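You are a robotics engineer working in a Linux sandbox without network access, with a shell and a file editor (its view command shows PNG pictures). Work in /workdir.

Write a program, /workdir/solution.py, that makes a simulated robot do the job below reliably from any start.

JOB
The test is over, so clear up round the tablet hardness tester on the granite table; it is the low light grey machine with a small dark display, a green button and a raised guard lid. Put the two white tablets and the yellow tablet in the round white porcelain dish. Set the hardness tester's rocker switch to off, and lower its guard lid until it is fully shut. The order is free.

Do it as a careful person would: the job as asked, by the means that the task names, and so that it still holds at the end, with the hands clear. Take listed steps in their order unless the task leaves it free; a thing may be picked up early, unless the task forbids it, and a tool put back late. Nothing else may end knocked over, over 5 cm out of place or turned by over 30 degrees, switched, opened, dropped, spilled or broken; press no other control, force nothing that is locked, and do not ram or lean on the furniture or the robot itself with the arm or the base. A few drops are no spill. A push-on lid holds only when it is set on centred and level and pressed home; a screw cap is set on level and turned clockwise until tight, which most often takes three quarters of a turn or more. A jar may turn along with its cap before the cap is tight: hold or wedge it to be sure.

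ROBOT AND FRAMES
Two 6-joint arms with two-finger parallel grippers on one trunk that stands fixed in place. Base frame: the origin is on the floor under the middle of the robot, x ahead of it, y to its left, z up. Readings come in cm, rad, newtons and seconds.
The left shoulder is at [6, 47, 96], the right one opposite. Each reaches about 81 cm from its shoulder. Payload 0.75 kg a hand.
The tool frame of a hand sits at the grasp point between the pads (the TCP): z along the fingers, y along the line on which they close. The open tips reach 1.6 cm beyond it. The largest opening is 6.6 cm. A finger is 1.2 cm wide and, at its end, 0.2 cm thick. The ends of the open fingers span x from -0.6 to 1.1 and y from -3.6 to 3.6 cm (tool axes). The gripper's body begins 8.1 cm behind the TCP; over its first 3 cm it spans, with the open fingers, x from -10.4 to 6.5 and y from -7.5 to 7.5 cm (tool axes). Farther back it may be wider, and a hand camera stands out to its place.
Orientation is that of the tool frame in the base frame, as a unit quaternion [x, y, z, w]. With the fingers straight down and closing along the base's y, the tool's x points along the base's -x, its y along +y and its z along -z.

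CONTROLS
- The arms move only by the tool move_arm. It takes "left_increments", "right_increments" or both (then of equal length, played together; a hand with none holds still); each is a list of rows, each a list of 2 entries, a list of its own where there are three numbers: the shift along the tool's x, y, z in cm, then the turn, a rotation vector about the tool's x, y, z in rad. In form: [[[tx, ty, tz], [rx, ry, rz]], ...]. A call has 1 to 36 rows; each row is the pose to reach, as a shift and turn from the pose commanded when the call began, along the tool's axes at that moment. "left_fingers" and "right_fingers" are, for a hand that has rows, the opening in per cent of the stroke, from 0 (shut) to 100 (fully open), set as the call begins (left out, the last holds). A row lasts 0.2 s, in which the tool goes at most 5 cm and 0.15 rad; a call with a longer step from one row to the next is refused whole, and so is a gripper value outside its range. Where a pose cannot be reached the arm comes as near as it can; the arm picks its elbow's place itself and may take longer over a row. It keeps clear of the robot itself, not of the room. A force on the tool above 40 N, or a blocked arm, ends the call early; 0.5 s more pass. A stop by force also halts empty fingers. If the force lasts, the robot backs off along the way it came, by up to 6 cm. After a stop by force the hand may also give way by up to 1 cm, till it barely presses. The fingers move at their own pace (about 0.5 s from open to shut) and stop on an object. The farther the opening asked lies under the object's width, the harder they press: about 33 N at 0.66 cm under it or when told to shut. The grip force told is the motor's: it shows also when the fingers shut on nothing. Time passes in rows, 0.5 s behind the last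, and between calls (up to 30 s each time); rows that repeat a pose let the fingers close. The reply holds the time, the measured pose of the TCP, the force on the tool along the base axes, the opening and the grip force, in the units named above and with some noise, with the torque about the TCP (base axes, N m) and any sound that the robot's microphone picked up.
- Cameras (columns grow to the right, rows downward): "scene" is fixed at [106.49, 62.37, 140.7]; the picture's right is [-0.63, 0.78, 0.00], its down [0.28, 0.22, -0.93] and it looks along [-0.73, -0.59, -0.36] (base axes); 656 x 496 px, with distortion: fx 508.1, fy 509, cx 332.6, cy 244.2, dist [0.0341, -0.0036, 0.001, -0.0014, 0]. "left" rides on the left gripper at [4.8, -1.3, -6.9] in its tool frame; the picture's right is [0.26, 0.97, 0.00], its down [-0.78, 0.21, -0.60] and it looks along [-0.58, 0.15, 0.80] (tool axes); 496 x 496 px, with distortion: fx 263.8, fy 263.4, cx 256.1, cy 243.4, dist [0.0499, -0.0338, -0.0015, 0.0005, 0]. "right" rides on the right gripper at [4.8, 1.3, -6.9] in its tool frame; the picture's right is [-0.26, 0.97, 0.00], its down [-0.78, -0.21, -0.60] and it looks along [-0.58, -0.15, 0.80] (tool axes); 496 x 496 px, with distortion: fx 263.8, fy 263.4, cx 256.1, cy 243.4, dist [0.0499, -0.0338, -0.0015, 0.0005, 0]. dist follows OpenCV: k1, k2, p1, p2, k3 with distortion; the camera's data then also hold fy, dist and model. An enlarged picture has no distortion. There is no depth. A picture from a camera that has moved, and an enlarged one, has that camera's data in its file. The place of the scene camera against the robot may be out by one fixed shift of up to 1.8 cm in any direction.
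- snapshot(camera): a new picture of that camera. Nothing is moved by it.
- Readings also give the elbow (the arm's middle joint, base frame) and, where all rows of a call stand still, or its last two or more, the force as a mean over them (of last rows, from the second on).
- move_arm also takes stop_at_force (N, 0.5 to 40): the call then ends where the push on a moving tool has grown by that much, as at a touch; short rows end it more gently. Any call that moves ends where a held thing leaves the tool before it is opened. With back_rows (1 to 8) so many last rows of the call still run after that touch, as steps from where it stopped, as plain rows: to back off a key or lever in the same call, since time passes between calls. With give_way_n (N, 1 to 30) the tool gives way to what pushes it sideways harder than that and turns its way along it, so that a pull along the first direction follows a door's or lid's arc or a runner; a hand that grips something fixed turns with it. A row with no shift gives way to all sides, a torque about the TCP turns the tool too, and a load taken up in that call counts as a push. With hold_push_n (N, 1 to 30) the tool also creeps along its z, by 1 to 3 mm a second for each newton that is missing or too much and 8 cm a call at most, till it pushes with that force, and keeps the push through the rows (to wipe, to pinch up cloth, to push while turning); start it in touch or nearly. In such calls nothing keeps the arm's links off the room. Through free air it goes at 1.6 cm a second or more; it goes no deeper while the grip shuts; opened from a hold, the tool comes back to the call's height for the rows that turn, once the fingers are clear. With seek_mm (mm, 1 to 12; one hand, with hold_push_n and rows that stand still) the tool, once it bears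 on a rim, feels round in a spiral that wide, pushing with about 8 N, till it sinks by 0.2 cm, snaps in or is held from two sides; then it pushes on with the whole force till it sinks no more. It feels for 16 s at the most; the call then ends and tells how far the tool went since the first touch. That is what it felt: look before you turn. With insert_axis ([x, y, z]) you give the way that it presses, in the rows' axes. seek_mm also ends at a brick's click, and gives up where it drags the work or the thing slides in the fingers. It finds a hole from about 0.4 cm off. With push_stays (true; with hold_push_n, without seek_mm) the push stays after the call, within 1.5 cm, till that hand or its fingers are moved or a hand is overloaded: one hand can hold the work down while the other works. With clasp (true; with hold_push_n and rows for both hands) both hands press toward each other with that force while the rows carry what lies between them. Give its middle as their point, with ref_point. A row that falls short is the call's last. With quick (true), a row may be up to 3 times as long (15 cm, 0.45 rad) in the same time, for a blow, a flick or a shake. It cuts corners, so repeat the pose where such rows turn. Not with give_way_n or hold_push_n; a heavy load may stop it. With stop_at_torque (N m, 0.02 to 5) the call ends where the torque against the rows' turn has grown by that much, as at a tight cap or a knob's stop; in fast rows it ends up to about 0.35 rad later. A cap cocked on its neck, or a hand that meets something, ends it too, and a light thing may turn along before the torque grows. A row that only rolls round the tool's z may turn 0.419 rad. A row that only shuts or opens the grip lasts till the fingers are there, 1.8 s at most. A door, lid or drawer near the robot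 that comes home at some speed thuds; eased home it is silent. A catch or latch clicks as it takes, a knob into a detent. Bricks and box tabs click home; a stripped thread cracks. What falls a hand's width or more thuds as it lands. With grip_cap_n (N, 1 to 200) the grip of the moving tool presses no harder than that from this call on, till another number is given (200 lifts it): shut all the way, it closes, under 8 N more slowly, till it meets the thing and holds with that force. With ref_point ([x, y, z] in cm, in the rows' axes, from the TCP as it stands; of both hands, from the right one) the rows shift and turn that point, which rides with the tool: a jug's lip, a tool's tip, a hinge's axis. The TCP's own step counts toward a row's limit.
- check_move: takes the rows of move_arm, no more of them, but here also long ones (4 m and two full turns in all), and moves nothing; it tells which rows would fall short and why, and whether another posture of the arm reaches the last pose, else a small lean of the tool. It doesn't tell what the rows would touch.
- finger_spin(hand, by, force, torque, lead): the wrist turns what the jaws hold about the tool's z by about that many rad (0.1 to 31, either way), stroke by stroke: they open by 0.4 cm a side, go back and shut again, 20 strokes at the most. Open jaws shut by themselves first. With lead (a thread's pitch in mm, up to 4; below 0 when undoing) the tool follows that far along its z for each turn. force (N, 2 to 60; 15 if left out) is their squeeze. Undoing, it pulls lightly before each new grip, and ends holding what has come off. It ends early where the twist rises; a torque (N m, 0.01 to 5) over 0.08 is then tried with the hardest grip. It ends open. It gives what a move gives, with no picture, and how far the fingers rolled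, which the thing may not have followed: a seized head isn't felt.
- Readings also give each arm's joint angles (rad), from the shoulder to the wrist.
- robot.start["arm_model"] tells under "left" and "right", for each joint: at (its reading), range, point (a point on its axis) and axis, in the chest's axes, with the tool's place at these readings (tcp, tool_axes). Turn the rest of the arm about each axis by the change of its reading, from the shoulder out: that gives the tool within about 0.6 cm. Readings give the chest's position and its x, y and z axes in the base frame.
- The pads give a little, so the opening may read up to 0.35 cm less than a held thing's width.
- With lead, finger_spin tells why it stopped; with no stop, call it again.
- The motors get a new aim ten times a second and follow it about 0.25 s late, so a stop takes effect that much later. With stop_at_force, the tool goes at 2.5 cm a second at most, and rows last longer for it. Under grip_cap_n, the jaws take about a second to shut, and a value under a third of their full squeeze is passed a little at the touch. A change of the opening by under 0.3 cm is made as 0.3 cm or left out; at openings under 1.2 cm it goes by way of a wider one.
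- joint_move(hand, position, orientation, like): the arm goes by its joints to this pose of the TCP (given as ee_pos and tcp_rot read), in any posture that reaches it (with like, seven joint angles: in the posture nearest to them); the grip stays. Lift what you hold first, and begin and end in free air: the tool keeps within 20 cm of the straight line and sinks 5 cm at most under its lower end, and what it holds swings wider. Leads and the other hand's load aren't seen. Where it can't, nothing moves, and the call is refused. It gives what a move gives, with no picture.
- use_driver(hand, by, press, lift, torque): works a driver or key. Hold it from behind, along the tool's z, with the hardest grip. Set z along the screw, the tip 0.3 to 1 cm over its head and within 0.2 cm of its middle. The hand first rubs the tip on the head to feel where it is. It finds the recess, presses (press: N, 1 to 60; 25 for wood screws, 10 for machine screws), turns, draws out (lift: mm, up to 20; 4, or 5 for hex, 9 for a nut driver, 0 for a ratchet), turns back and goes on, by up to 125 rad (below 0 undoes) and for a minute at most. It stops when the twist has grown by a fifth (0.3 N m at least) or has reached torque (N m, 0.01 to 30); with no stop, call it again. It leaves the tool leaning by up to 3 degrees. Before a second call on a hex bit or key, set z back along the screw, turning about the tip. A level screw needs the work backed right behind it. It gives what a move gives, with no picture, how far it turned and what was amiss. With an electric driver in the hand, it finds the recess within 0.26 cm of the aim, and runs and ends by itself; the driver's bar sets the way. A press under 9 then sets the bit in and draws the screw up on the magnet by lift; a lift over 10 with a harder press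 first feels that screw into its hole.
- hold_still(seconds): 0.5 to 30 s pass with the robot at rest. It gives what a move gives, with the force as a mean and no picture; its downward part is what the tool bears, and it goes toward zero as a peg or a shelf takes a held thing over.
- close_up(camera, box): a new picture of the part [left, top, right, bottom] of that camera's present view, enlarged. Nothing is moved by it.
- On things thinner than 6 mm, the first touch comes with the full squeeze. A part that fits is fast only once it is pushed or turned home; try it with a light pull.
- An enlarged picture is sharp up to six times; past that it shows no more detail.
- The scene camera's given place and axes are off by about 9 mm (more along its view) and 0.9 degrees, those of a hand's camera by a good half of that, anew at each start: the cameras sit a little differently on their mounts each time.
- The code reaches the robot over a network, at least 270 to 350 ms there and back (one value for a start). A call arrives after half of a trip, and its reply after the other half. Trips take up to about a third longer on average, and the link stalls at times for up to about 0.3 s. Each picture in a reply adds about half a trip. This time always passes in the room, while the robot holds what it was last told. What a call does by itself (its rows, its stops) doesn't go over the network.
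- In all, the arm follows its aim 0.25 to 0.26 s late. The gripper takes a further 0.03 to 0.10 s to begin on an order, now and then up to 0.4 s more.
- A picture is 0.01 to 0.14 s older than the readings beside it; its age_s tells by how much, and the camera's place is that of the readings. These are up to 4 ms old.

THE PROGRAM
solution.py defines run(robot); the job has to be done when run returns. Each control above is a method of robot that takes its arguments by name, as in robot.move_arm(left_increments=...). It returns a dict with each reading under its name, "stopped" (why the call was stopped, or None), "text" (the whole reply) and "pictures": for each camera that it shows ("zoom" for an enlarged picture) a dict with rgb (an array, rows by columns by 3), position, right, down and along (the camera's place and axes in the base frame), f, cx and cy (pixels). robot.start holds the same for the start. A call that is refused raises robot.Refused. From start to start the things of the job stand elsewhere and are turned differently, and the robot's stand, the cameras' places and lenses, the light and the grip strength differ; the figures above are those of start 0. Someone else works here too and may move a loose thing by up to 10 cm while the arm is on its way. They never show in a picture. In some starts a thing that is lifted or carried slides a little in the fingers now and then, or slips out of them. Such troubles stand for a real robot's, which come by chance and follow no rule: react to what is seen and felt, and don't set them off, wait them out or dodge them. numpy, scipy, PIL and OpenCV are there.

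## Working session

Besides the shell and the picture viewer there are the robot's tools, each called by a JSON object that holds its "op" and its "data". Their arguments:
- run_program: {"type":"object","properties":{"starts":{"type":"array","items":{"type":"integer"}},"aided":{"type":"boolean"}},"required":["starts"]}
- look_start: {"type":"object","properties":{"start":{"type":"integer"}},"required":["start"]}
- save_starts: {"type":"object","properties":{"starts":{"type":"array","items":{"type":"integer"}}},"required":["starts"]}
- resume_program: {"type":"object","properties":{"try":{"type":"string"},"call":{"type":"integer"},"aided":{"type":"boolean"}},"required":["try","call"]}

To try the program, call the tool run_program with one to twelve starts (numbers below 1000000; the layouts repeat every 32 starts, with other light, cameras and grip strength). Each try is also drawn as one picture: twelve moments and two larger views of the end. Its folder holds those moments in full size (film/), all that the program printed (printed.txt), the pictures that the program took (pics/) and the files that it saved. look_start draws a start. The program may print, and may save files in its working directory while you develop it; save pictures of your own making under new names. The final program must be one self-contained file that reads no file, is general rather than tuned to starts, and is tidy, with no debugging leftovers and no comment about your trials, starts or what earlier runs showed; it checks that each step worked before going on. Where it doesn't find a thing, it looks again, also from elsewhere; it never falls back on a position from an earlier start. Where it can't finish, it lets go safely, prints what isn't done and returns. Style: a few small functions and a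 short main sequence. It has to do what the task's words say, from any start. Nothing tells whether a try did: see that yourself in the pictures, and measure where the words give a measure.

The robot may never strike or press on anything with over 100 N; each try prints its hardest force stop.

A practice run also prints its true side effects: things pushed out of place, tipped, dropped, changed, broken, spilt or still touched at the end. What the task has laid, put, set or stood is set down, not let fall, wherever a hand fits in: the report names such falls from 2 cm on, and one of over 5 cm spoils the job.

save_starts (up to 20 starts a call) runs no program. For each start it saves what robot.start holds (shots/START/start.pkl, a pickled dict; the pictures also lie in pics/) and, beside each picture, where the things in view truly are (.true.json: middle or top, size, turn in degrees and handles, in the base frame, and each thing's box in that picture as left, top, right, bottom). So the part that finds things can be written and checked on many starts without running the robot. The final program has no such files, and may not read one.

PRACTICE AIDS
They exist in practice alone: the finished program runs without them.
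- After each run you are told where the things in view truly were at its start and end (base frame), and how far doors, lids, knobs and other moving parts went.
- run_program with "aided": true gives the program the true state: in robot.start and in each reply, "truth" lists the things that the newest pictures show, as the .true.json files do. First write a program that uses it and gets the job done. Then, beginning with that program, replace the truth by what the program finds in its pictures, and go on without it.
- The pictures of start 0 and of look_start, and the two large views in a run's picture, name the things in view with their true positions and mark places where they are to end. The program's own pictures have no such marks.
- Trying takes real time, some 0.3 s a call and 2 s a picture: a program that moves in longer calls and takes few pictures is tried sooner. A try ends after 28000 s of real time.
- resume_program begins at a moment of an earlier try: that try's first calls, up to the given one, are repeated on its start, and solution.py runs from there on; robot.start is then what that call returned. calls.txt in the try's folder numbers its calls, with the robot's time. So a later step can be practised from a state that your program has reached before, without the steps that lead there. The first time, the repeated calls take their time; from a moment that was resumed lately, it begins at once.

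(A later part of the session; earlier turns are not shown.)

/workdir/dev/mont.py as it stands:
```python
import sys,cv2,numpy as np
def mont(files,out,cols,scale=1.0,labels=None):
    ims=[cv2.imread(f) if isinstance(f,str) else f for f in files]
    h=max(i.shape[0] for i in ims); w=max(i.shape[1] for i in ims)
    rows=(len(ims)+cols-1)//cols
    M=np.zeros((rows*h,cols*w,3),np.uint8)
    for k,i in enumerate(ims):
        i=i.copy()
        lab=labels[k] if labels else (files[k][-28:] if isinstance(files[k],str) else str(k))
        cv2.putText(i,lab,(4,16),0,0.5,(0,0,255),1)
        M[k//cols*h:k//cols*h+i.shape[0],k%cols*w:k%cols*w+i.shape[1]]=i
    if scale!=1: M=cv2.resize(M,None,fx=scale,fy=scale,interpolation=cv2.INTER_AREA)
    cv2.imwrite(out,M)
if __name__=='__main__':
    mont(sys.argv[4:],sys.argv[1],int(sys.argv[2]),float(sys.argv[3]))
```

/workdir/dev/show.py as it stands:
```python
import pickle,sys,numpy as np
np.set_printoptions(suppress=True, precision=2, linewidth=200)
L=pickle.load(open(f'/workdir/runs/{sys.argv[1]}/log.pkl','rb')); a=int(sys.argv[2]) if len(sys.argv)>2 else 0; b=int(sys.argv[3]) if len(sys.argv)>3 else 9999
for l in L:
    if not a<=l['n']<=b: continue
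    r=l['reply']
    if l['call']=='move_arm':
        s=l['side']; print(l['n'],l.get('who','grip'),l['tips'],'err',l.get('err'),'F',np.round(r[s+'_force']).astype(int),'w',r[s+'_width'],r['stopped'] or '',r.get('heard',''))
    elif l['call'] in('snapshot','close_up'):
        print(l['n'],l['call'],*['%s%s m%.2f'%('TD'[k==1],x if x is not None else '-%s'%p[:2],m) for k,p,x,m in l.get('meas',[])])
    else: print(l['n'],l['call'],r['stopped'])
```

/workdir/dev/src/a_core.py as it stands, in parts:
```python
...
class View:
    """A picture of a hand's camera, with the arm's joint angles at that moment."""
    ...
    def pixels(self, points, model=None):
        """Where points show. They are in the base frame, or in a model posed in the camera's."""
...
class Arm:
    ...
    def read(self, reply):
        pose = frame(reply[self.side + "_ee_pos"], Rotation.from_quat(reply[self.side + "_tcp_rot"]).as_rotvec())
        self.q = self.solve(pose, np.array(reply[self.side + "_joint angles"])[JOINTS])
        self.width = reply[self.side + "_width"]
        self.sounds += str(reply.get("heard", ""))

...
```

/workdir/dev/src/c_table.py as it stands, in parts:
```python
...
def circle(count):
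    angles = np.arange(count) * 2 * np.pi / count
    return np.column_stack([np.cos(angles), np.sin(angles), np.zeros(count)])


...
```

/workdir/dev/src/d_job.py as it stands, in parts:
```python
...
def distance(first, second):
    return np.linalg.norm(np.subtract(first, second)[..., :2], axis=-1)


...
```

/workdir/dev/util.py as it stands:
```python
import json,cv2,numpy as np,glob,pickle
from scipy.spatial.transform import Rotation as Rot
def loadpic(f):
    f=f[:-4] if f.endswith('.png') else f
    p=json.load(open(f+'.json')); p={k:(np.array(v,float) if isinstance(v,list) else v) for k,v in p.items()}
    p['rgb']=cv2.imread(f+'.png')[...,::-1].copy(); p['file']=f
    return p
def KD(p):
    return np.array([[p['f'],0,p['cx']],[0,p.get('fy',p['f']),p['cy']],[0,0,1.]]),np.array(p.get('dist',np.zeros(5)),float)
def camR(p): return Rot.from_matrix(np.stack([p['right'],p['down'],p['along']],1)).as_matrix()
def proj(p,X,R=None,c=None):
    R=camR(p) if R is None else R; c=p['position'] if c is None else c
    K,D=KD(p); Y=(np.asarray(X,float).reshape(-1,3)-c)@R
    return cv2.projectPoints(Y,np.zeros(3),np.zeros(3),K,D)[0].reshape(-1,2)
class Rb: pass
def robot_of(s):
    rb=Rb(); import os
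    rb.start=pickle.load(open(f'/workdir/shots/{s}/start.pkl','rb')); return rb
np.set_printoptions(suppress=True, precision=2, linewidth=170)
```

```bash
cd /workdir/dev; ls ../runs/013_start45/pics | head -80 | tr '\n' ' '; P=../runs/013_start45/pics; python3 mont.py m0.png 3 0.8 $P/060_zoom.png $P/062_zoom.png $P/097_zoom.png $P/108_zoom.png ../runs/013_start43/pics/069_zoom.png ../runs/013_start43/pics/094_zoom.png
```

```text
000_left.json 000_left.png 000_right.json 000_right.png 000_scene.json 000_scene.png 003_right.json 003_right.png 006_right.json 006_right.png 008_right.json 008_right.png 011_right.json 011_right.png 013_right.json 013_right.png 049_left.json 049_left.png 052_left.json 052_left.png 054_left.json 054_left.png 057_left.json 057_left.png 059_left.json 059_left.png 062_left.json 062_left.png 064_left.json 064_left.png 067_left.json 067_left.png 068_zoom.json 068_zoom.png 069_zoom.json 069_zoom.png 070_zoom.json 070_zoom.png 073_left.json 073_left.png 074_zoom.json 074_zoom.png 076_zoom.json 076_zoom.png 079_zoom.json 079_zoom.png 082_zoom.json 082_zoom.png 085_zoom.json 085_zoom.png 091_zoom.json 091_zoom.png 098_zoom.json 098_zoom.png 101_zoom.json 101_zoom.png 107_zoom.json 107_zoom.png 114_left.json 114_left.png 115_zoom.json 115_zoom.png 116_zoom.json 116_zoom.png 118_zoom.json 118_zoom.png 120_zoom.json 120_zoom.png 124_left.json 124_left.png 125_zoom.json 125_zoom.png 127_left.json 127_left.png 128_zoom.json 128_zoom.png 131_zoom.json 131_zoom.png 133_zoom.json 133_zoom.png [ WARN:0@0.008] global loadsave.cpp:275 findDecoder imread_('../runs/013_start45/pics/060_zoom.png'): can't open/read file: check file path/integrity
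[ WARN:0@0.008] global loadsave.cpp:275 findDecoder imread_('../runs/013_start45/pics/062_zoom.png'): can't open/read file: check file path/integrity
[ WARN:0@0.008] global loadsave.cpp:275 findDecoder imread_('../runs/013_start45/pics/097_zoom.png'): can't open/read file: check file path/integrity
[ WARN:0@0.008] global loadsave.cpp:275 findDecoder imread_('../runs/013_start45/pics/108_zoom.png'): can't open/read file: check file path/integrity
Traceback (most recent call last):
  File "/workdir/dev/mont.py", line 15, in <module>
    mont(sys.argv[4:],sys.argv[1],int(sys.argv[2]),float(sys.argv[3]))
    ~~~~^^^^^^^^^^^^^^^^^^^^^^^^^^^^^^^^^^^^^^^^^^^^^^^^^^^^^^^^^^^^^^
  File "/workdir/dev/mont.py", line 4, in mont
    h=max(i.shape[0] for i in ims); w=max(i.shape[1] for i in ims)
  File "/workdir/dev/mont.py", line 4, in <genexpr>
    h=max(i.shape[0] for i in ims); w=max(i.shape[1] for i in ims)
          ^^^^^^^
AttributeError: 'NoneType' object has no attribute 'shape'
```

View /workdir/dev/m0.png

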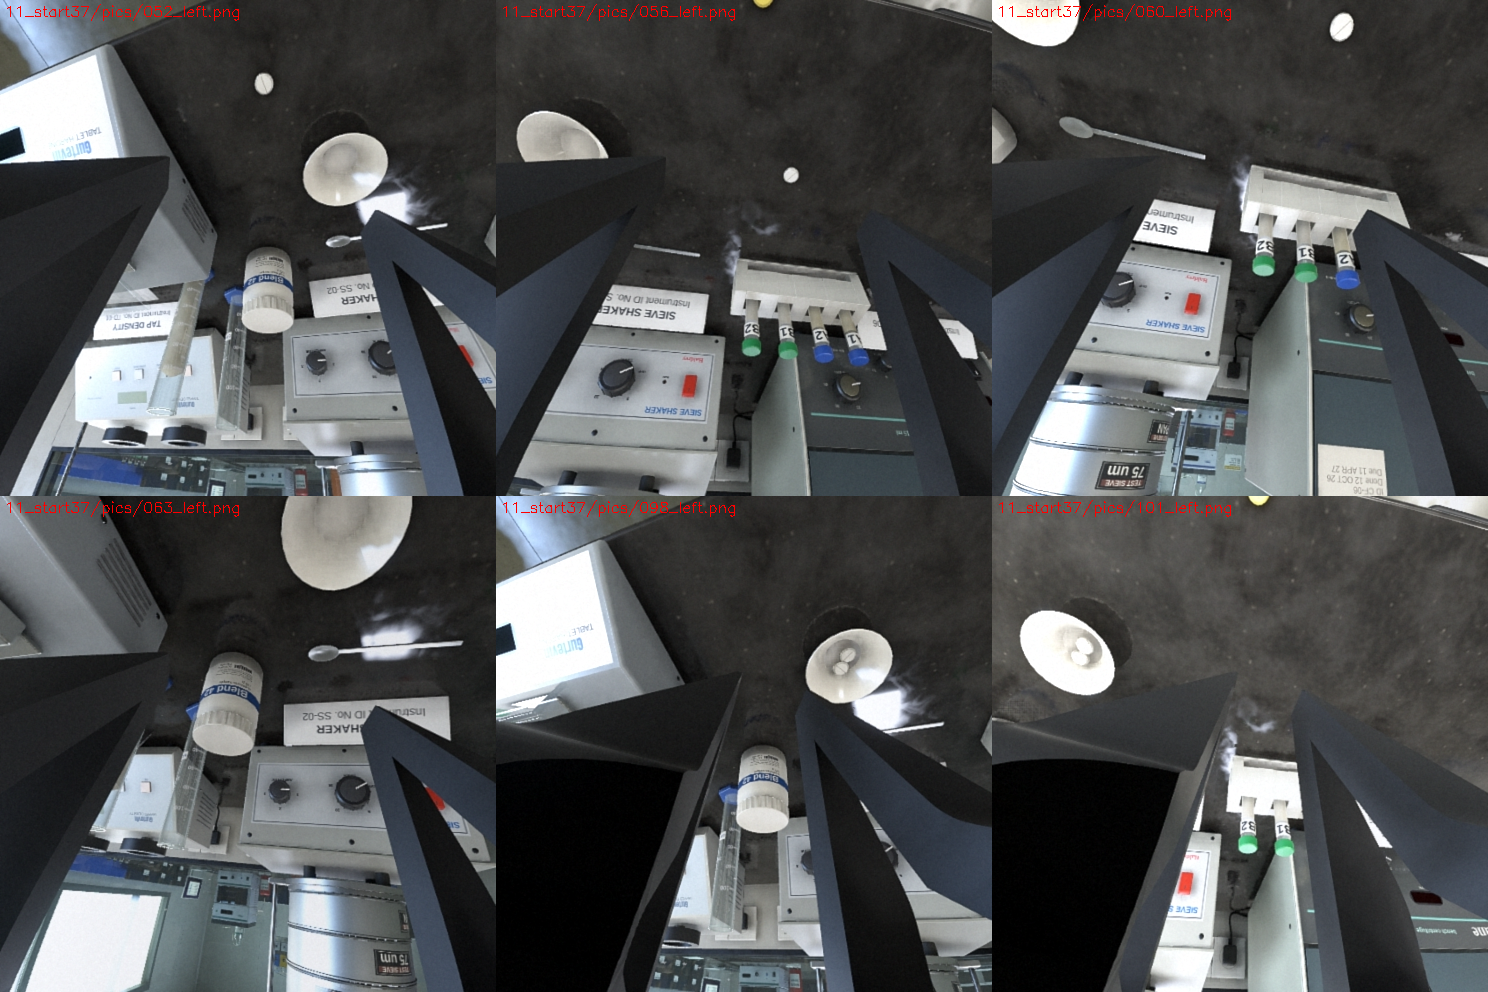

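```bash
cd /workdir/dev; cat > pic.py <<'E'
import pickle,sys,glob,cv2,numpy as np
def files(run):
    L=pickle.load(open(f'/workdir/runs/{run}/log.pkl','rb'))
    F=sorted(f for f in glob.glob(f'/workdir/runs/{run}/pics/*.png') if not f.split('/')[-1].startswith('000'))
    C=[l['n'] for l in L if l['call'] in('snapshot','close_up')]
    assert len(F)==len(C),(len(F),len(C))
    return dict(zip(C,F)),L
if __name__=='__main__':
    out,cols,size=sys.argv[1],int(sys.argv[2]),int(sys.argv[3]); ims=[]
    for a in sys.argv[4:]:
        run,ns=a.split(':'); M,_=files(run)
        for n in ns.split(','):
            im=cv2.resize(cv2.imread(M[int(n)]),(size,size),interpolation=cv2.INTER_AREA); cv2.putText(im,f'{run[4:]} #{n}',(4,16),0,0.55,(0,0,255),1); ims.append(im)
    while len(ims)%cols: ims.append(0*ims[0])
    cv2.imwrite(out,np.vstack([np.hstack(ims[i:i+cols]) for i in range(0,len(ims),cols)]))
E
python3 pic.py m0.png 3 400 013_start45:60,62,97,108 013_start43:69,94
```

```text
(no output)
```

View /workdir/dev/m0.png

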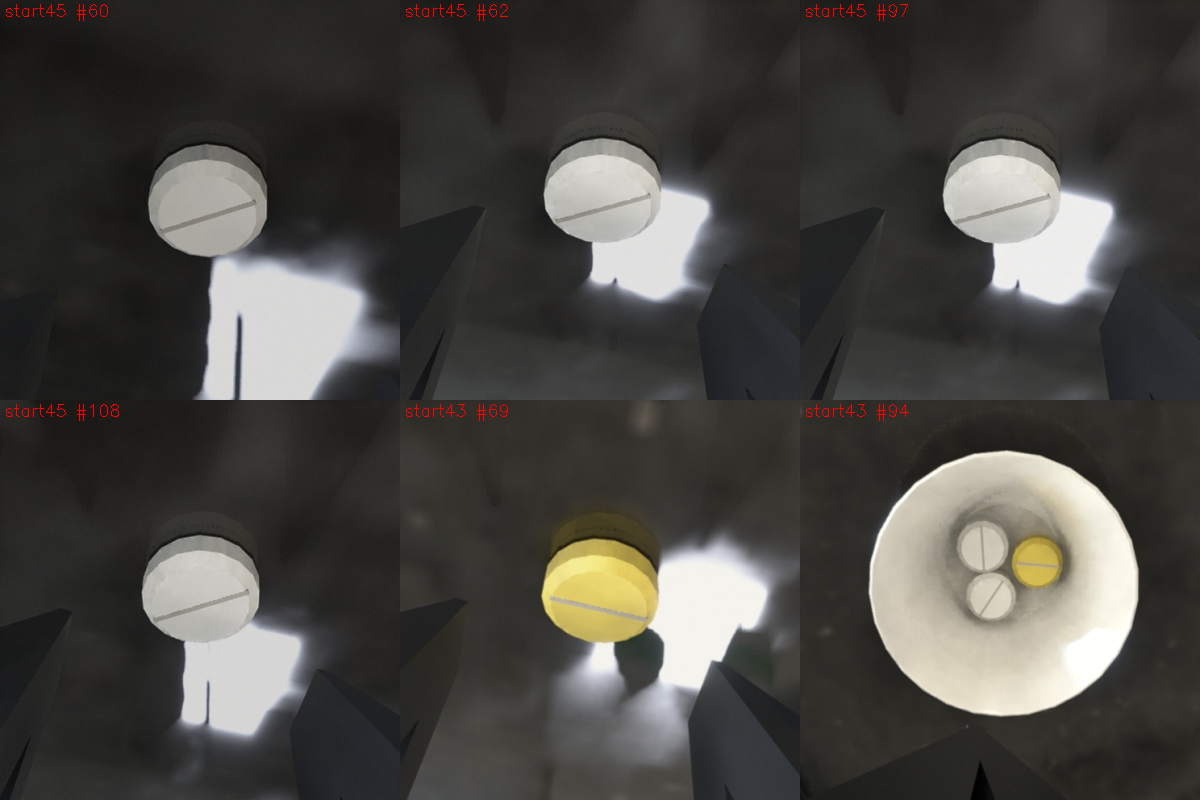

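{"op": "save_starts", "data": {"starts": [34,35,36,37,38,39,40,41,42,43,44,45,46,47,48,49,50,51,52,53]}}

```text
shots/34: start.pkl, pics/000_scene.true.json, pics/000_right.true.json, pics/000_left.true.json
shots/35: start.pkl, pics/000_scene.true.json, pics/000_right.true.json, pics/000_left.true.json
shots/36: start.pkl, pics/000_scene.true.json, pics/000_right.true.json, pics/000_left.true.json
shots/37: start.pkl, pics/000_scene.true.json, pics/000_right.true.json, pics/000_left.true.json
shots/38: start.pkl, pics/000_scene.true.json, pics/000_right.true.json, pics/000_left.true.json
shots/39: start.pkl, pics/000_scene.true.json, pics/000_right.true.json, pics/000_left.true.json
shots/40: start.pkl, pics/000_scene.true.json, pics/000_right.true.json, pics/000_left.true.json
shots/41: start.pkl, pics/000_scene.true.json, pics/000_right.true.json, pics/000_left.true.json
shots/42: start.pkl, pics/000_scene.true.json, pics/000_right.true.json, pics/000_left.true.json
shots/43: start.pkl, pics/000_scene.true.json, pics/000_right.true.json, pics/000_left.true.json
shots/44: start.pkl, pics/000_scene.true.json, pics/000_right.true.json, pics/000_left.true.json
shots/45: start.pkl, pics/000_scene.true.json, pics/000_right.true.json, pics/000_left.true.json
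shots/46: start.pkl, pics/000_scene.true.json, pics/000_right.true.json, pics/000_left.true.json
shots/47: start.pkl, pics/000_scene.true.json, pics/000_right.true.json, pics/000_left.true.json
shots/48: start.pkl, pics/000_scene.true.json, pics/000_right.true.json, pics/000_left.true.json
shots/49: start.pkl, pics/000_scene.true.json, pics/000_right.true.json, pics/000_left.true.json
shots/50: start.pkl, pics/000_scene.true.json, pics/000_right.true.json, pics/000_left.true.json
shots/51: start.pkl, pics/000_scene.true.json, pics/000_right.true.json, pics/000_left.true.json
shots/52: start.pkl, pics/000_scene.true.json, pics/000_right.true.json, pics/000_left.true.json
shots/53: start.pkl, pics/000_scene.true.json, pics/000_right.true.json, pics/000_left.true.json
```

```bash
cd /workdir/dev; cat ../shots/45/pics/000_scene.true.json | head -c 1500; echo; cat > t16.py <<'E'
import json,glob,pickle,numpy as np,sys
np.set_printoptions(suppress=True, precision=1, linewidth=200)
for d in sorted(glob.glob('/workdir/runs/01[1-9]_start*')):
    s=d.split('start')[1]
    T={}
    for f in glob.glob(f'/workdir/shots/{s}/pics/*.true.json'):
        j=json.load(open(f)); j=j if isinstance(j,list) else j.get('things',j)
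        for t in j:
            if ('tablet' in t['name'] and 'tester' not in t['name']) or 'dish' in t['name']: T[t['name']]=np.array(t.get('middle',t.get('top')))
    L=pickle.load(open(d+'/log.pkl','rb'))
    M=[(k,x) for l in L if l['call']=='close_up' for k,p,x,m in l.get('meas',[]) if x is not None]
    out=[]
    for n,p in T.items():
        c=[x for k,x in M if (k==1)==('dish' in n)]
        e=min(c,key=lambda x:np.linalg.norm((x-p)[:2])); out.append(f'{n[:14]} {(e-p)[:2]}')
    print(s,*out)
E
python3 t16.py
```

```text
{"time_s": 0.0, "things": [{"name": "tablet", "centre": [61.3, 25.4, 87.3], "size": [1.6, 1.6, 0.6], "yaw": 128.0, "tilt": 0, "foot_top_z": [87.0, 87.6], "box": [163, 301, 173, 310]}, {"name": "evaporating dish", "centre": [50.2, 20.9, 88.6], "size": [8.0, 8.0, 3.2], "yaw": 138.0, "tilt": 0, "foot_top_z": [87.0, 90.2], "box": [207, 300, 253, 346]}, {"name": "tablet", "centre": [63.1, 20.5, 87.3], "size": [1.6, 1.6, 0.6], "yaw": -146.0, "tilt": 0, "foot_top_z": [87.0, 87.6], "box": [173, 274, 182, 283]}, {"name": "tablet", "centre": [51.6, 42.6, 87.3], "size": [1.6, 1.6, 0.6], "yaw": -26.0, "tilt": 0, "foot_top_z": [87.0, 87.6], "box": [143, 415, 153, 425]}, {"name": "hardness tester power switch", "centre": [47.6, -15.0, 93.0], "handles": [[47.3, -15.0, 93.4]], "moves": "turns", "axis": [0.0, 1.0, 0.0], "pivot": [47.6, -15.0, 93.0], "now": 7.0, "shut_open": [-7.0, 7.0], "box": [357, 159, 374, 177]}, {"name": "hardness tester guard lid", "centre": [59.4, -3.9, 107.1], "handles": [[60.6, -5.0, 111.1]], "moves": "turns", "axis": [0.0, 1.0, 0.0], "pivot": [63.7, -5.0, 100.0], "now": 59.7, "shut_open": [0.0, 100.0], "box": [223, 116, 320, 203]}]}Traceback (most recent call last):
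  File "/workdir/dev/t16.py", line 15, in <module>
    e=min(c,key=lambda x:np.linalg.norm((x-p)[:2])); out.append(f'{n[:14]} {(e-p)[:2]}')
  File "/workdir/dev/t16.py", line 15, in <lambda>
    e=min(c,key=lambda x:np.linalg.norm((x-p)[:2])); out.append(f'{n[:14]} {(e-p)[:2]}')
                                         ~^~
TypeError: unsupported operand type(s) for -: 'float' and 'NoneType'
```

```bash
cd /workdir/dev; cat > t16.py <<'E'
import json,glob,pickle,numpy as np,sys
np.set_printoptions(suppress=True, precision=1, linewidth=200)
for d in sorted(glob.glob('/workdir/runs/01[1-9]_start*')):
    s=d.split('start')[1]
    T={}
    for f in glob.glob(f'/workdir/shots/{s}/pics/*.true.json'):
        for t in json.load(open(f))['things']:
            if t['name']=='tablet' or 'dish' in t['name']: T[tuple(t['centre'])]=t['name']
    L=pickle.load(open(d+'/log.pkl','rb'))
    M=[(k,x) for l in L if l['call']=='close_up' for k,p,x,m in l.get('meas',[]) if x is not None]
    best=None
    for a in np.radians(np.arange(-8,8,0.1)):
        R=np.array([[np.cos(a),-np.sin(a)],[np.sin(a),np.cos(a)]]); out=[]
        for p,n in T.items():
            c=[(x[:2]-(6,47))@R.T+(6,47) for k,x in M if (k==1)==('dish' in n)]
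            out.append((n[-4:],min(np.linalg.norm(x-p[:2]) for x in c)))
        sc=sum(min(e,1.5) for n,e in out)
        if best is None or sc<best[0]: best=(sc,np.degrees(a),out)
    print(s,'%.1f'%best[1],*['%s %.1f'%o for o in best[2]])
E
python3 t16.py
```

```text
34 0.1 blet 0.4 dish 0.4 blet 0.3 blet 0.4
35 0.5 blet 0.2 dish 0.3 blet 0.3 blet 0.2
36 0.7 blet 0.6 dish 0.5 blet 0.6 blet 0.6
37 0.3 blet 0.8 dish 0.8 blet 0.8 blet 14.0
38 0.5 blet 0.7 dish 0.2 blet 0.7 blet 0.6
39 -1.4 blet 0.1 dish 0.2 blet 0.2 blet 0.2
40 0.8 blet 0.2 dish 0.1 blet 0.2 blet 0.1
41 0.1 blet 0.2 dish 0.2 blet 0.3 blet 0.2
41 0.1 blet 0.2 dish 0.2 blet 0.3 blet 0.3
42 -0.8 blet 0.3 dish 0.2 blet 0.4 blet 0.3
43 -2.3 blet 0.1 dish 0.1 blet 0.4 blet 0.2
44 0.4 blet 0.6 dish 0.3 blet 0.4 blet 0.4
45 -2.4 blet 0.2 dish 0.6 blet 0.3 blet 0.2
46 -0.9 blet 0.3 dish 0.2 blet 0.4 blet 0.4
47 -0.4 blet 1.0 dish 0.5 blet 0.7 blet 0.9
48 -0.9 blet 0.8 dish 0.9 blet 0.7 blet 0.7
49 0.4 blet 0.6 dish 0.6 blet 0.5 blet 0.5
50 0.5 blet 0.0 dish 0.1 blet 0.2 blet 0.3
51 0.1 blet 0.1 dish 0.0 blet 0.1 blet 0.1
52 0.3 blet 0.1 dish 0.1 blet 0.1 blet 0.0
53 0.3 blet 0.1 dish 0.3 blet 0.1 blet 0.1
```

```bash
cd /workdir/dev; cat > t17.py <<'E'
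import glob,sys,os
from pic import files
A=[]
for d in sorted(glob.glob(sys.argv[1])):
    run=d.split('/')[-1]; M,L=files(run)
    n=[l['n'] for l in L if l['call']=='close_up' and any(k==1 and x is not None for k,p,x,m in l.get('meas',[]))]
    if n: A.append(f'{run}:{n[-1]}')
os.system('python3 pic.py m0.png %s %s '%(sys.argv[2],sys.argv[3])+' '.join(A))
E
python3 t17.py '/workdir/runs/01[1-3]_*' 7 220
```

```text
(no output)
```

View /workdir/dev/m0.png

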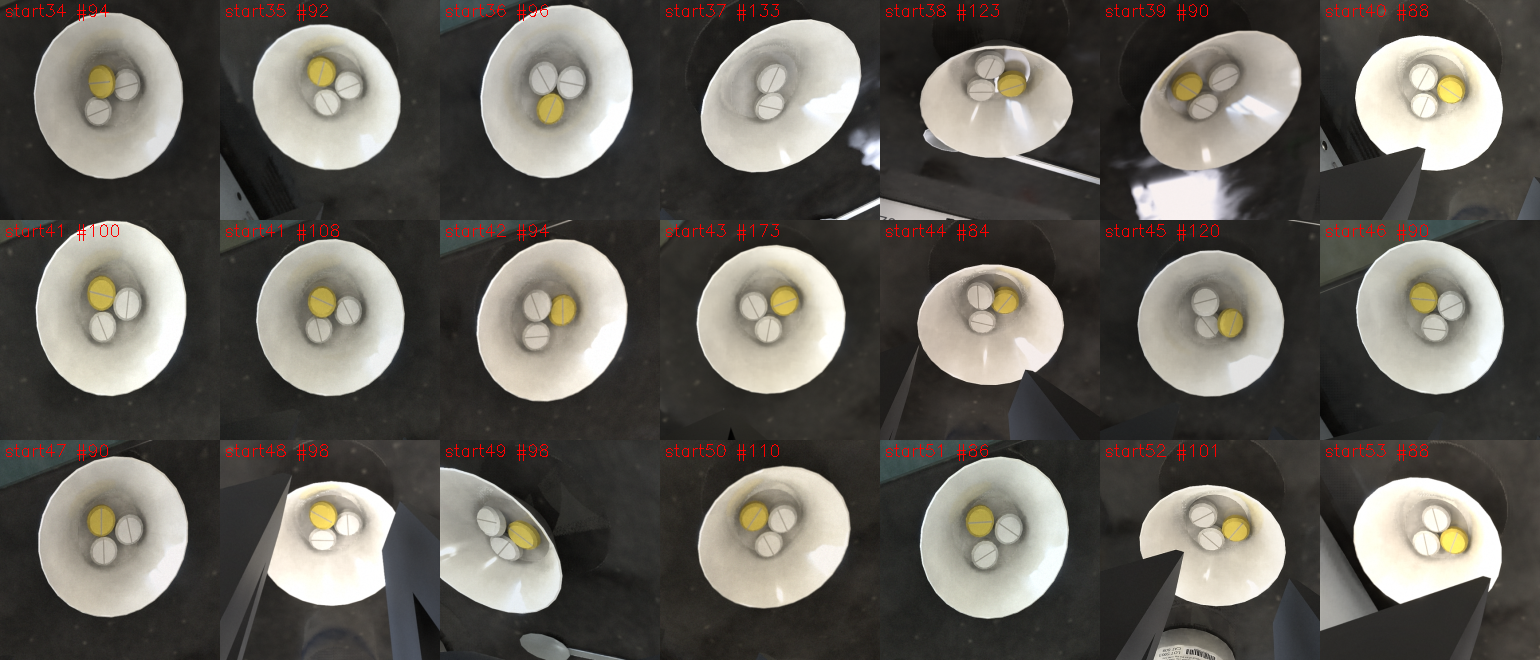

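```bash
cd /workdir/dev; cat > off.py <<'E'
import sys,numpy as np,types
src='\n\n'.join(open(f'/workdir/dev/src/{f}.py').read() for f in 'a_core b_tester c_table d_job'.split())
S=types.ModuleType('S'); exec(compile(src,'S','exec'),S.__dict__)
from util import loadpic
from pic import files
class FakeArm:
    q=None; mount_read=np.eye(4)
    def solve(s,*a): return None
class V(S.View):
    def __init__(s,f,cam): S.View.__init__(s,loadpic(f),FakeArm()); s._p=cam
    pose=property(lambda s:s._p)
E
cat > t18.py <<'E'
from off import *
import glob,cv2
from scipy.ndimage import gaussian_filter,maximum_filter
def count(view,dish,ri=0.55,ro=0.92,k=12,dbg=None):
    step=0.06
    places=np.moveaxis(np.mgrid[-3.2:3.2:step,-3.2:3.2:step,0:1],0,-1)[:,:,0]+dish
    best=0
    for h in (0.9,):
        view.grey=gaussian_filter(view.rgb[...,0],0.7)
        shade=view.shade(view.pixels(places+(0,0,h)))
        score=0
        for way in S.circle(24)[:,:2]/step:
            f=lambda r:np.roll(shade,-np.rint(way*r).astype(int),(0,1))
            inner=f(ri); outer=np.min([f(r) for r in (0.76,0.84,0.92,1.0)],axis=0)
            score=score+np.tanh(np.maximum(np.nan_to_num(inner-outer),0)/k)/24
        best=np.maximum(best,score)
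    score=gaussian_filter(best,1)*(S.distance(places,dish)<2.2)
    peaks=(score==maximum_filter(score,int(1.6/step)))&(score>0.1)
    if dbg is not None: dbg.append(np.hstack([np.nan_to_num(shade),score*255]))
    return np.sort(score[peaks])[::-1]
D=[]
for d in sorted(glob.glob('/workdir/runs/01[1-3]_*')):
    run=d.split('/')[-1]; M,L=files(run); rel=0; out=[]
    for i,l in enumerate(L):
        if l['call']=='move_arm' and l['side']=='left' and 'who' not in l and l['kw'].get('left_fingers',0)>10: rel+=1
        if l['call']=='close_up':
            for k,p,x,m in l.get('meas',[]):
                prev=[a for a in L[:i] if a['call']=='move_arm'][-1]
                if k==1 and x is not None and prev['who'].startswith('survey'):
                    out.append('%d:%s'%(rel,count(V(M[l['n']],l['cam']),x,dbg=D)[:4]))
    print(run,*out[:4])
D=D[:48]
while len(D)%6: D.append(D[0]*0)
cv2.imwrite('m1.png',np.vstack([np.hstack(D[i:i+6]) for i in range(0,len(D),6)]))
E
python3 t18.py
```

```text
011_start34 0:[0.45 0.34 0.14 0.13] 3:[1.   0.99 0.98]
011_start35 0:[0.52 0.13] 3:[1.   1.   1.   0.48]
011_start36 0:[0.52 0.15 0.14] 3:[1.   1.   0.99]
011_start37 0:[0.47 0.44 0.36 0.29] 2:[1.   0.98 0.6  0.57] 2:[1.   0.98 0.6  0.57] 2:[0.99 0.98 0.69 0.61]
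011_start38 0:[0.53 0.43 0.43 0.38] 2:[0.98 0.92 0.76 0.59] 2:[0.95 0.83 0.71 0.5 ] 2:[0.99 0.92 0.76 0.63]
011_start39 0:[0.5  0.48 0.43 0.42] 3:[1.   1.   1.   0.76]
011_start40 0:[0.62 0.42 0.35 0.32] 3:[1.   1.   1.   0.74]
011_start41 0:[0.49 0.43 0.14 0.13] 3:[1.   1.   0.99 0.39]
012_start41 0:[0.53 0.44 0.14] 3:[1.   1.   0.99 0.37]
013_start42 0:[0.48 0.39 0.19 0.14] 3:[1.   1.   0.99 0.34]
013_start43 0:[0.51 0.4  0.23 0.12] 2:[1.   1.   1.   0.47] 2:[1.   1.   1.   0.46] 2:[1.   1.   1.   0.43]
013_start44 0:[0.58 0.44 0.37 0.13] 3:[1.   1.   0.98 0.76]
013_start45 0:[0.49 0.13 0.12] 2:[1.   0.95 0.49 0.32] 2:[1.   0.95 0.48 0.33] 3:[1.   1.   0.76 0.37]
013_start46 0:[0.5  0.2  0.14 0.12] 3:[1.  1.  1.  0.4]
013_start47 0:[0.52 0.16 0.15] 3:[1.   1.   1.   0.38]
013_start48 0:[0.58 0.42 0.37] 3:[1.   0.99 0.99 0.73]
013_start49 0:[0.58 0.54 0.48 0.42] 3:[1.   1.   0.97 0.71]
013_start50 0:[0.53 0.45 0.39 0.37] 2:[1.   1.   0.66 0.61] 2:[1.   1.   0.69 0.58] 2:[1.   1.   0.7  0.58]
013_start51 0:[0.5  0.2  0.15] 3:[1.   1.   1.   0.37]
013_start52 0:[0.6  0.47 0.45 0.37] 3:[1.   1.   1.   0.89]
013_start53 0:[0.54 0.35 0.33 0.29] 3:[1.   1.   1.   0.55][ WARN:0@1.813] global loadsave.cpp:1063 imwrite_ Unsupported depth image for selected encoder is fallbacked to CV_8U.
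```

View /workdir/dev/m1.png

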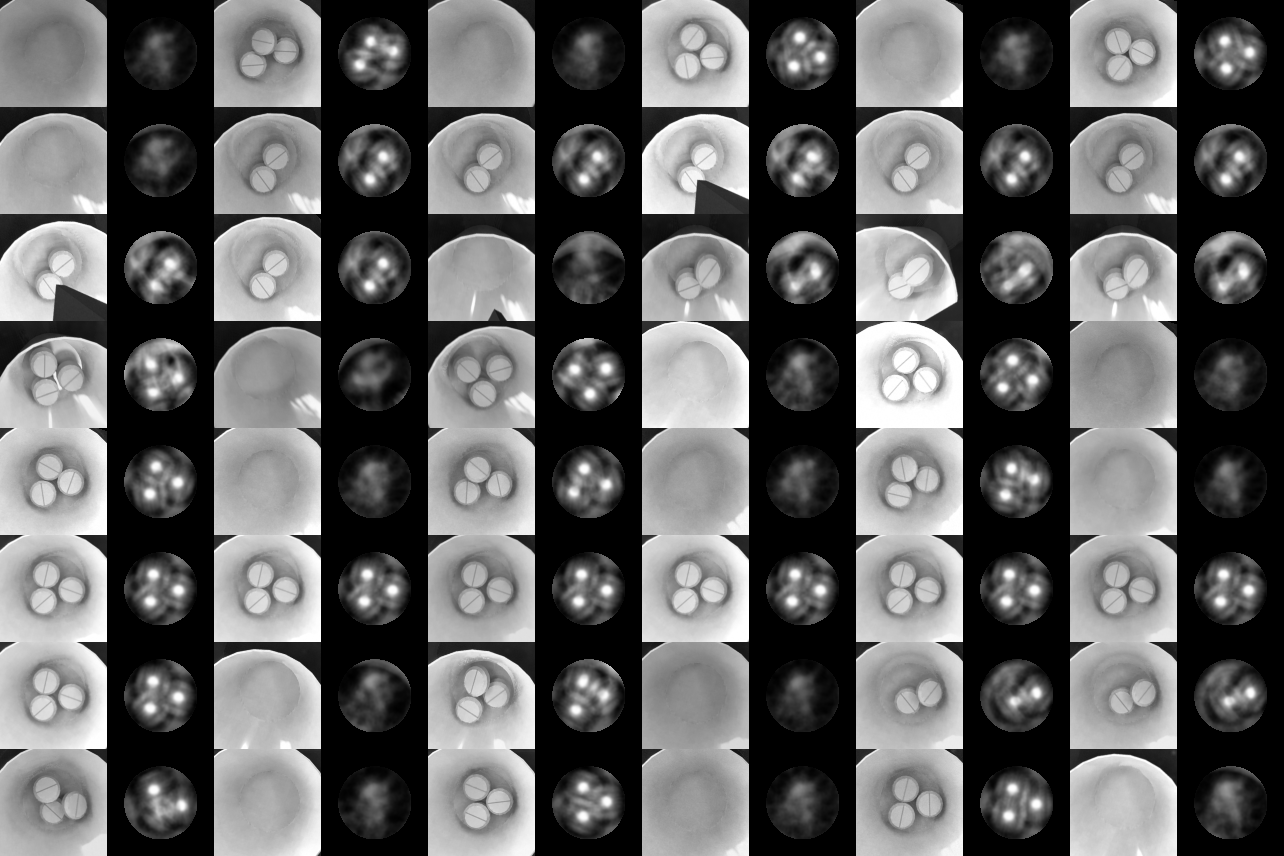

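```bash
cd /workdir/dev; python3 show.py 013_start50 61 110 | cut -c1-200
```

```text
61 grip [57.55 17.98 87.76] err None F [-20   9   1] w 1.95  
62 rise:644 [57.58 18.21 92.49] err [ 0.03  0.23 -0.01] F [ 4 -2 -7] w 1.99  
63 pick_up:651 [64.08 42.15 92.02] err [-0.16  0.14 -0.56] F [-26   2  -5] w 3.16  
64 close_up T[65.58 42.   87.15] m0.97
65 pick_up:654 [65.68 41.98 88.87] err [-0.03 -0.01  0.09] F [-24   1  -1] w 3.16  
66 close_up T-[66.08 42.05] m0.38 T-[68.03 41.  ] m0.28
67 rise:644 [65.8  41.97 92.06] err [ 0.13 -0.01  0.56] F [-3  0 -9] w 3.16  
68 survey:613 [ 48.69  17.89 106.  ] err [ 0.07 -0.08 -0.4 ] F [-17  12 -11] w 3.16  
69 snapshot D[57.24 17.79 87.13] m1.00 T-[77.7  29.45] m0.45
70 close_up D[57.32 17.82 87.11] m0.97
71 survey:613 [ 52.86  39.4  107.07] err [ 0.08 -0.02  0.12] F [-21   2 -12] w 3.16  
72 snapshot T[65.49 41.82 87.01] m1.00 T-[71.1 42.2] m0.78 T-[70.8 40.1] m0.42 T-[77.1  42.65] m0.53 T-[58.65 19.25] m0.42
73 close_up T[65.56 41.89 86.91] m1.00
74 pick_up:651 [64.16 41.94 92.7 ] err [-0.05 -0.07  0.16] F [-21   2  -2] w 3.16  
75 close_up T[65.59 42.02 87.13] m1.00
76 pick_up:654 [65.72 42.06 88.62] err [ 0.01  0.06 -0.14] F [-24   1  -1] w 3.16  
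77 close_up T-[65.94 42.07] m0.35 T-[68.04 40.87] m0.23
78 rise:644 [65.8  42.17 92.23] err [0.09 0.11 0.73] F [ 2  0 -7] w 3.16  
79 survey:613 [ 48.49  18.07 106.54] err [-0.12  0.11  0.13] F [-19  14 -12] w 3.16  
80 snapshot D[57.25 17.78 87.12] m1.00 T-[77.7 29.6] m0.47
81 close_up D[57.33 17.81 87.07] m1.00
82 survey:613 [ 53.02  39.32 106.92] err [ 0.24 -0.1  -0.03] F [-23   3 -13] w 3.16  
83 snapshot T[65.55 41.83 87.  ] m1.00 T[71.37 42.03 87.  ] m0.82 T-[70.95 40.1 ] m0.45 T-[77.4  49.55] m0.50 T-[77.25 36.5 ] m0.62 T-[58.65 19.25] m0.38
84 close_up T[65.56 41.88 86.98] m1.00
85 close_up T-[70.85 40.  ] m0.33 T-[70.85 42.1 ] m0.23
86 pick_up:651 [64.1  42.06 92.57] err [-0.11  0.06 -0.04] F [-24   2  -2] w 3.16  
87 close_up T[65.6  42.02 87.12] m1.00
88 pick_up:654 [65.66 41.98 88.74] err [-0.06 -0.02 -0.01] F [-23   2  -2] w 3.16  
89 close_up T-[65.95 42.07] m0.35 T-[68.05 40.87] m0.25
90 rise:644 [65.73 42.02 92.13] err [0.07 0.04 0.63] F [ -3  -1 -10] w 3.16  
91 survey:613 [ 47.81  16.17 106.44] err [-0.02  0.14  0.03] F [-19  18 -14] w 3.16  
92 snapshot D[57.49 17.8  87.14] m1.00 T[67.09 42.74 86.99] m1.00 T-[77.25 16.55] m0.78 T-[78.   27.05] m0.55 T-[77.7  24.05] m0.40 T-[77.4  21.05] m0.40
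93 close_up D[57.47 17.85 87.29] m0.97
94 close_up T[66.47 42.08 87.59] m1.00
95 pick_up:651 [64.98 41.56 93.21] err [ 0.08 -0.09 -0.03] F [-25   3  -5] w 3.16  
96 close_up T[65.62 42.15 87.22] m1.00
97 pick_up:654 [65.88 42.18 88.88] err [ 0.1  -0.01  0.01] F [ 5 -2  6] w 3.16  
98 close_up T[65.65 42.06 87.19] m1.00
99 pick_up:654 [65.85 42.17 87.52] err [0.05 0.07 0.07] F [-2  0  5] w 3.16  
100 grip [65.84 42.43 87.5 ] err None F [-4  0  6] w 1.48  
101 rise:644 [65.97 42.42 91.99] err [ 0.12 -0.01  0.49] F [-3  0 -9] w 1.48  
102 put_in_dish:689 [57.59 17.9  91.86] err [ 0.06  0.09 -0.04] F [-25  14  -5] w 1.48  
103 close_up D[57.36 17.81 87.08] m0.72
104 set_down:665 [56.53 17.17 92.08] err [-0.05 -0.11  0.58] F [ 28 -15   3] w 1.48  
105 set_down:665 [56.63 17.25 88.31] err [ 0.05 -0.02  0.02] F [-4  2  7] w 1.48  
106 grip [56.74 17.21 88.26] err None F [10 -8 12] w 1.95  
107 rise:644 [56.78 17.27 92.51] err [0.04 0.06 0.01] F [-3  1 -9] w 1.99  
108 survey:613 [ 50.32  19.44 106.33] err [ 0.18  0.04 -0.07] F [-2 -1 -8] w 1.99  
109 snapshot D[57.04 17.92 87.07] m1.00 T-[76.05 16.4 ] m0.68 T-[55.65 20.  ] m0.28 T-[76.65 23.15] m0.30 T-[76.8 25.1] m0.30
110 close_up D[57.15 17.91 86.94] m0.97
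```

```bash
cd /workdir/dev; python3 pic.py m0.png 4 380 013_start50:33,64,66,77,83,85,96,98
```

```text
(no output)
```

View /workdir/dev/m0.png

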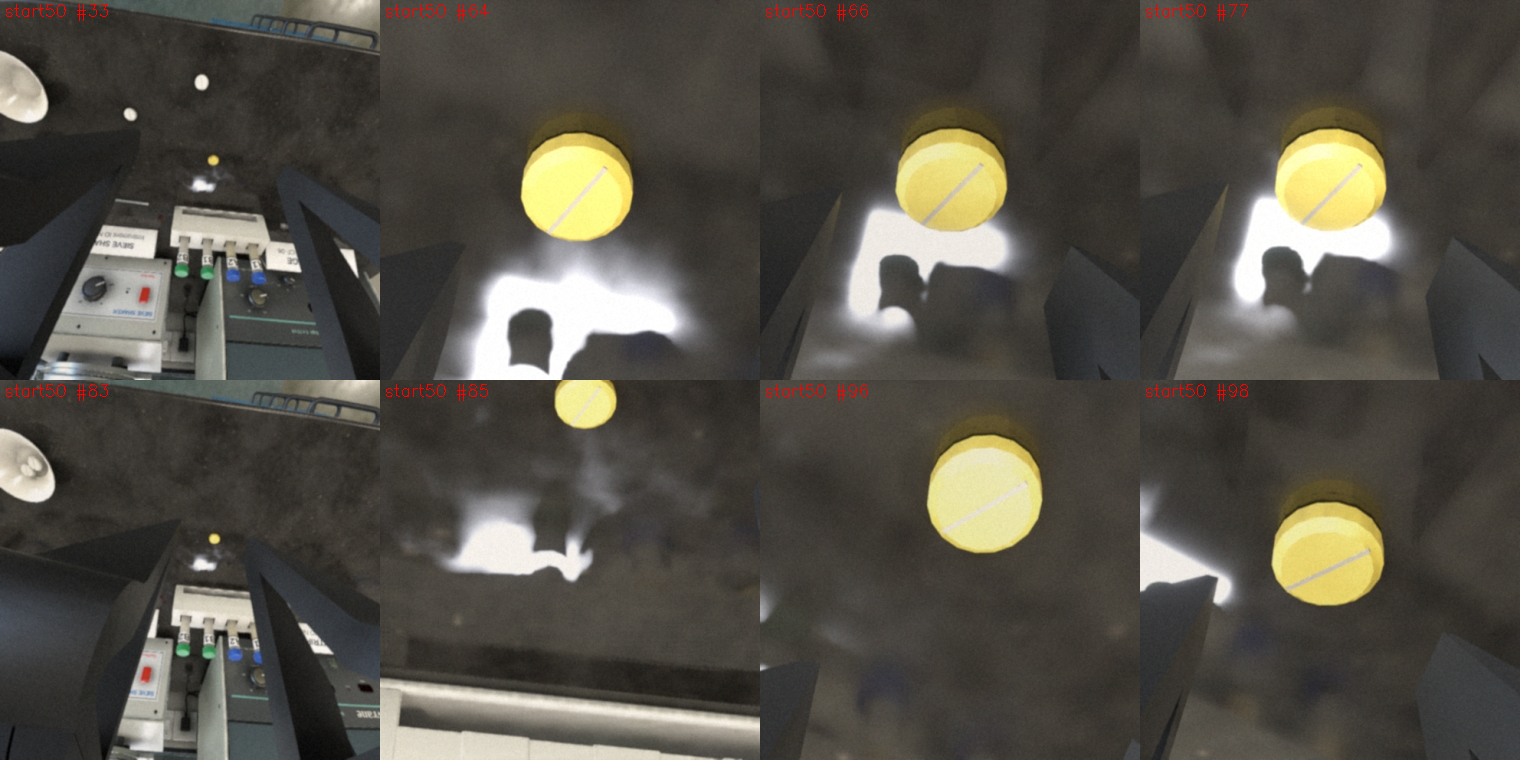

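```bash
cd /workdir/dev; cat > t19.py <<'E'
import glob,pickle,sys,numpy as np
np.set_printoptions(suppress=True, precision=1, linewidth=200)
for d in sorted(glob.glob(sys.argv[1])):
    L=pickle.load(open(d+'/log.pkl','rb')); out=[]; lines=sorted({l['who'] for l in L if l.get('who','').startswith('press_till')})
    for l in L:
        w=l.get('who','')
        if w==lines[0]:
            r=l['reply']; out.append('%s[e%.1f F%d%s%s]'%('S' if l['tips'][2]<97 else 'L',np.linalg.norm(l['err']),np.linalg.norm(r['right_force']),' STOP' if r['stopped'] else '',' '+r['heard'] if r.get('heard') else ''))
        elif l['reply'].get('heard'): out.append('(%s %s)'%(w or l['call'],l['reply']['heard']))
    print(d.split('/')[-1],*out)
E
python3 t19.py '/workdir/runs/01[1-3]_*'
```

```text
011_start34 S[e0.5 F29 click] L[e0.9 F19 click]
011_start35 S[e0.4 F24 click] L[e0.9 F19 click]
011_start36 S[e0.7 F31 click] L[e1.0 F20 click]
011_start37 S[e0.6 F28 click] L[e0.7 F18 click]
011_start38 S[e0.5 F28 click] L[e1.2 F21] L[e1.4 F18 click]
011_start39 S[e0.5 F23 click] L[e0.9 F16 click]
011_start40 S[e0.7 F31 click] L[e0.8 F20 click]
011_start41 S[e0.4 F23 click] L[e1.2 F20] L[e1.4 F21 click]
012_start41 L[e1.2 F22] L[e1.4 F22 click]
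013_start42 S[e0.6 F21 click] L[e0.9 F18 click]
013_start43 S[e0.6 F32 click] L[e1.2 F23] L[e1.4 F23 click]
013_start44 S[e0.5 F30 click]
013_start45 S[e0.6 F28 click] L[e1.4 F22] L[e1.6 F23 click]
013_start46 S[e0.7 F21 click] L[e0.8 F14 click]
013_start47 S[e0.5 F31 click] L[e1.0 F23 click]
013_start48 S[e0.5 F29 click] L[e1.4 F23] L[e1.5 F22 click]
013_start49 S[e0.8 F32 click] L[e1.0 F20 click]
013_start50 S[e0.6 F3 STOP click]
013_start51 S[e0.6 F32 click] L[e0.6 F20 click]
013_start52 S[e0.4 F18 click] L[e0.7 F20 click]
013_start53 S[e0.5 F33 click] L[e1.0 F14 click]
```

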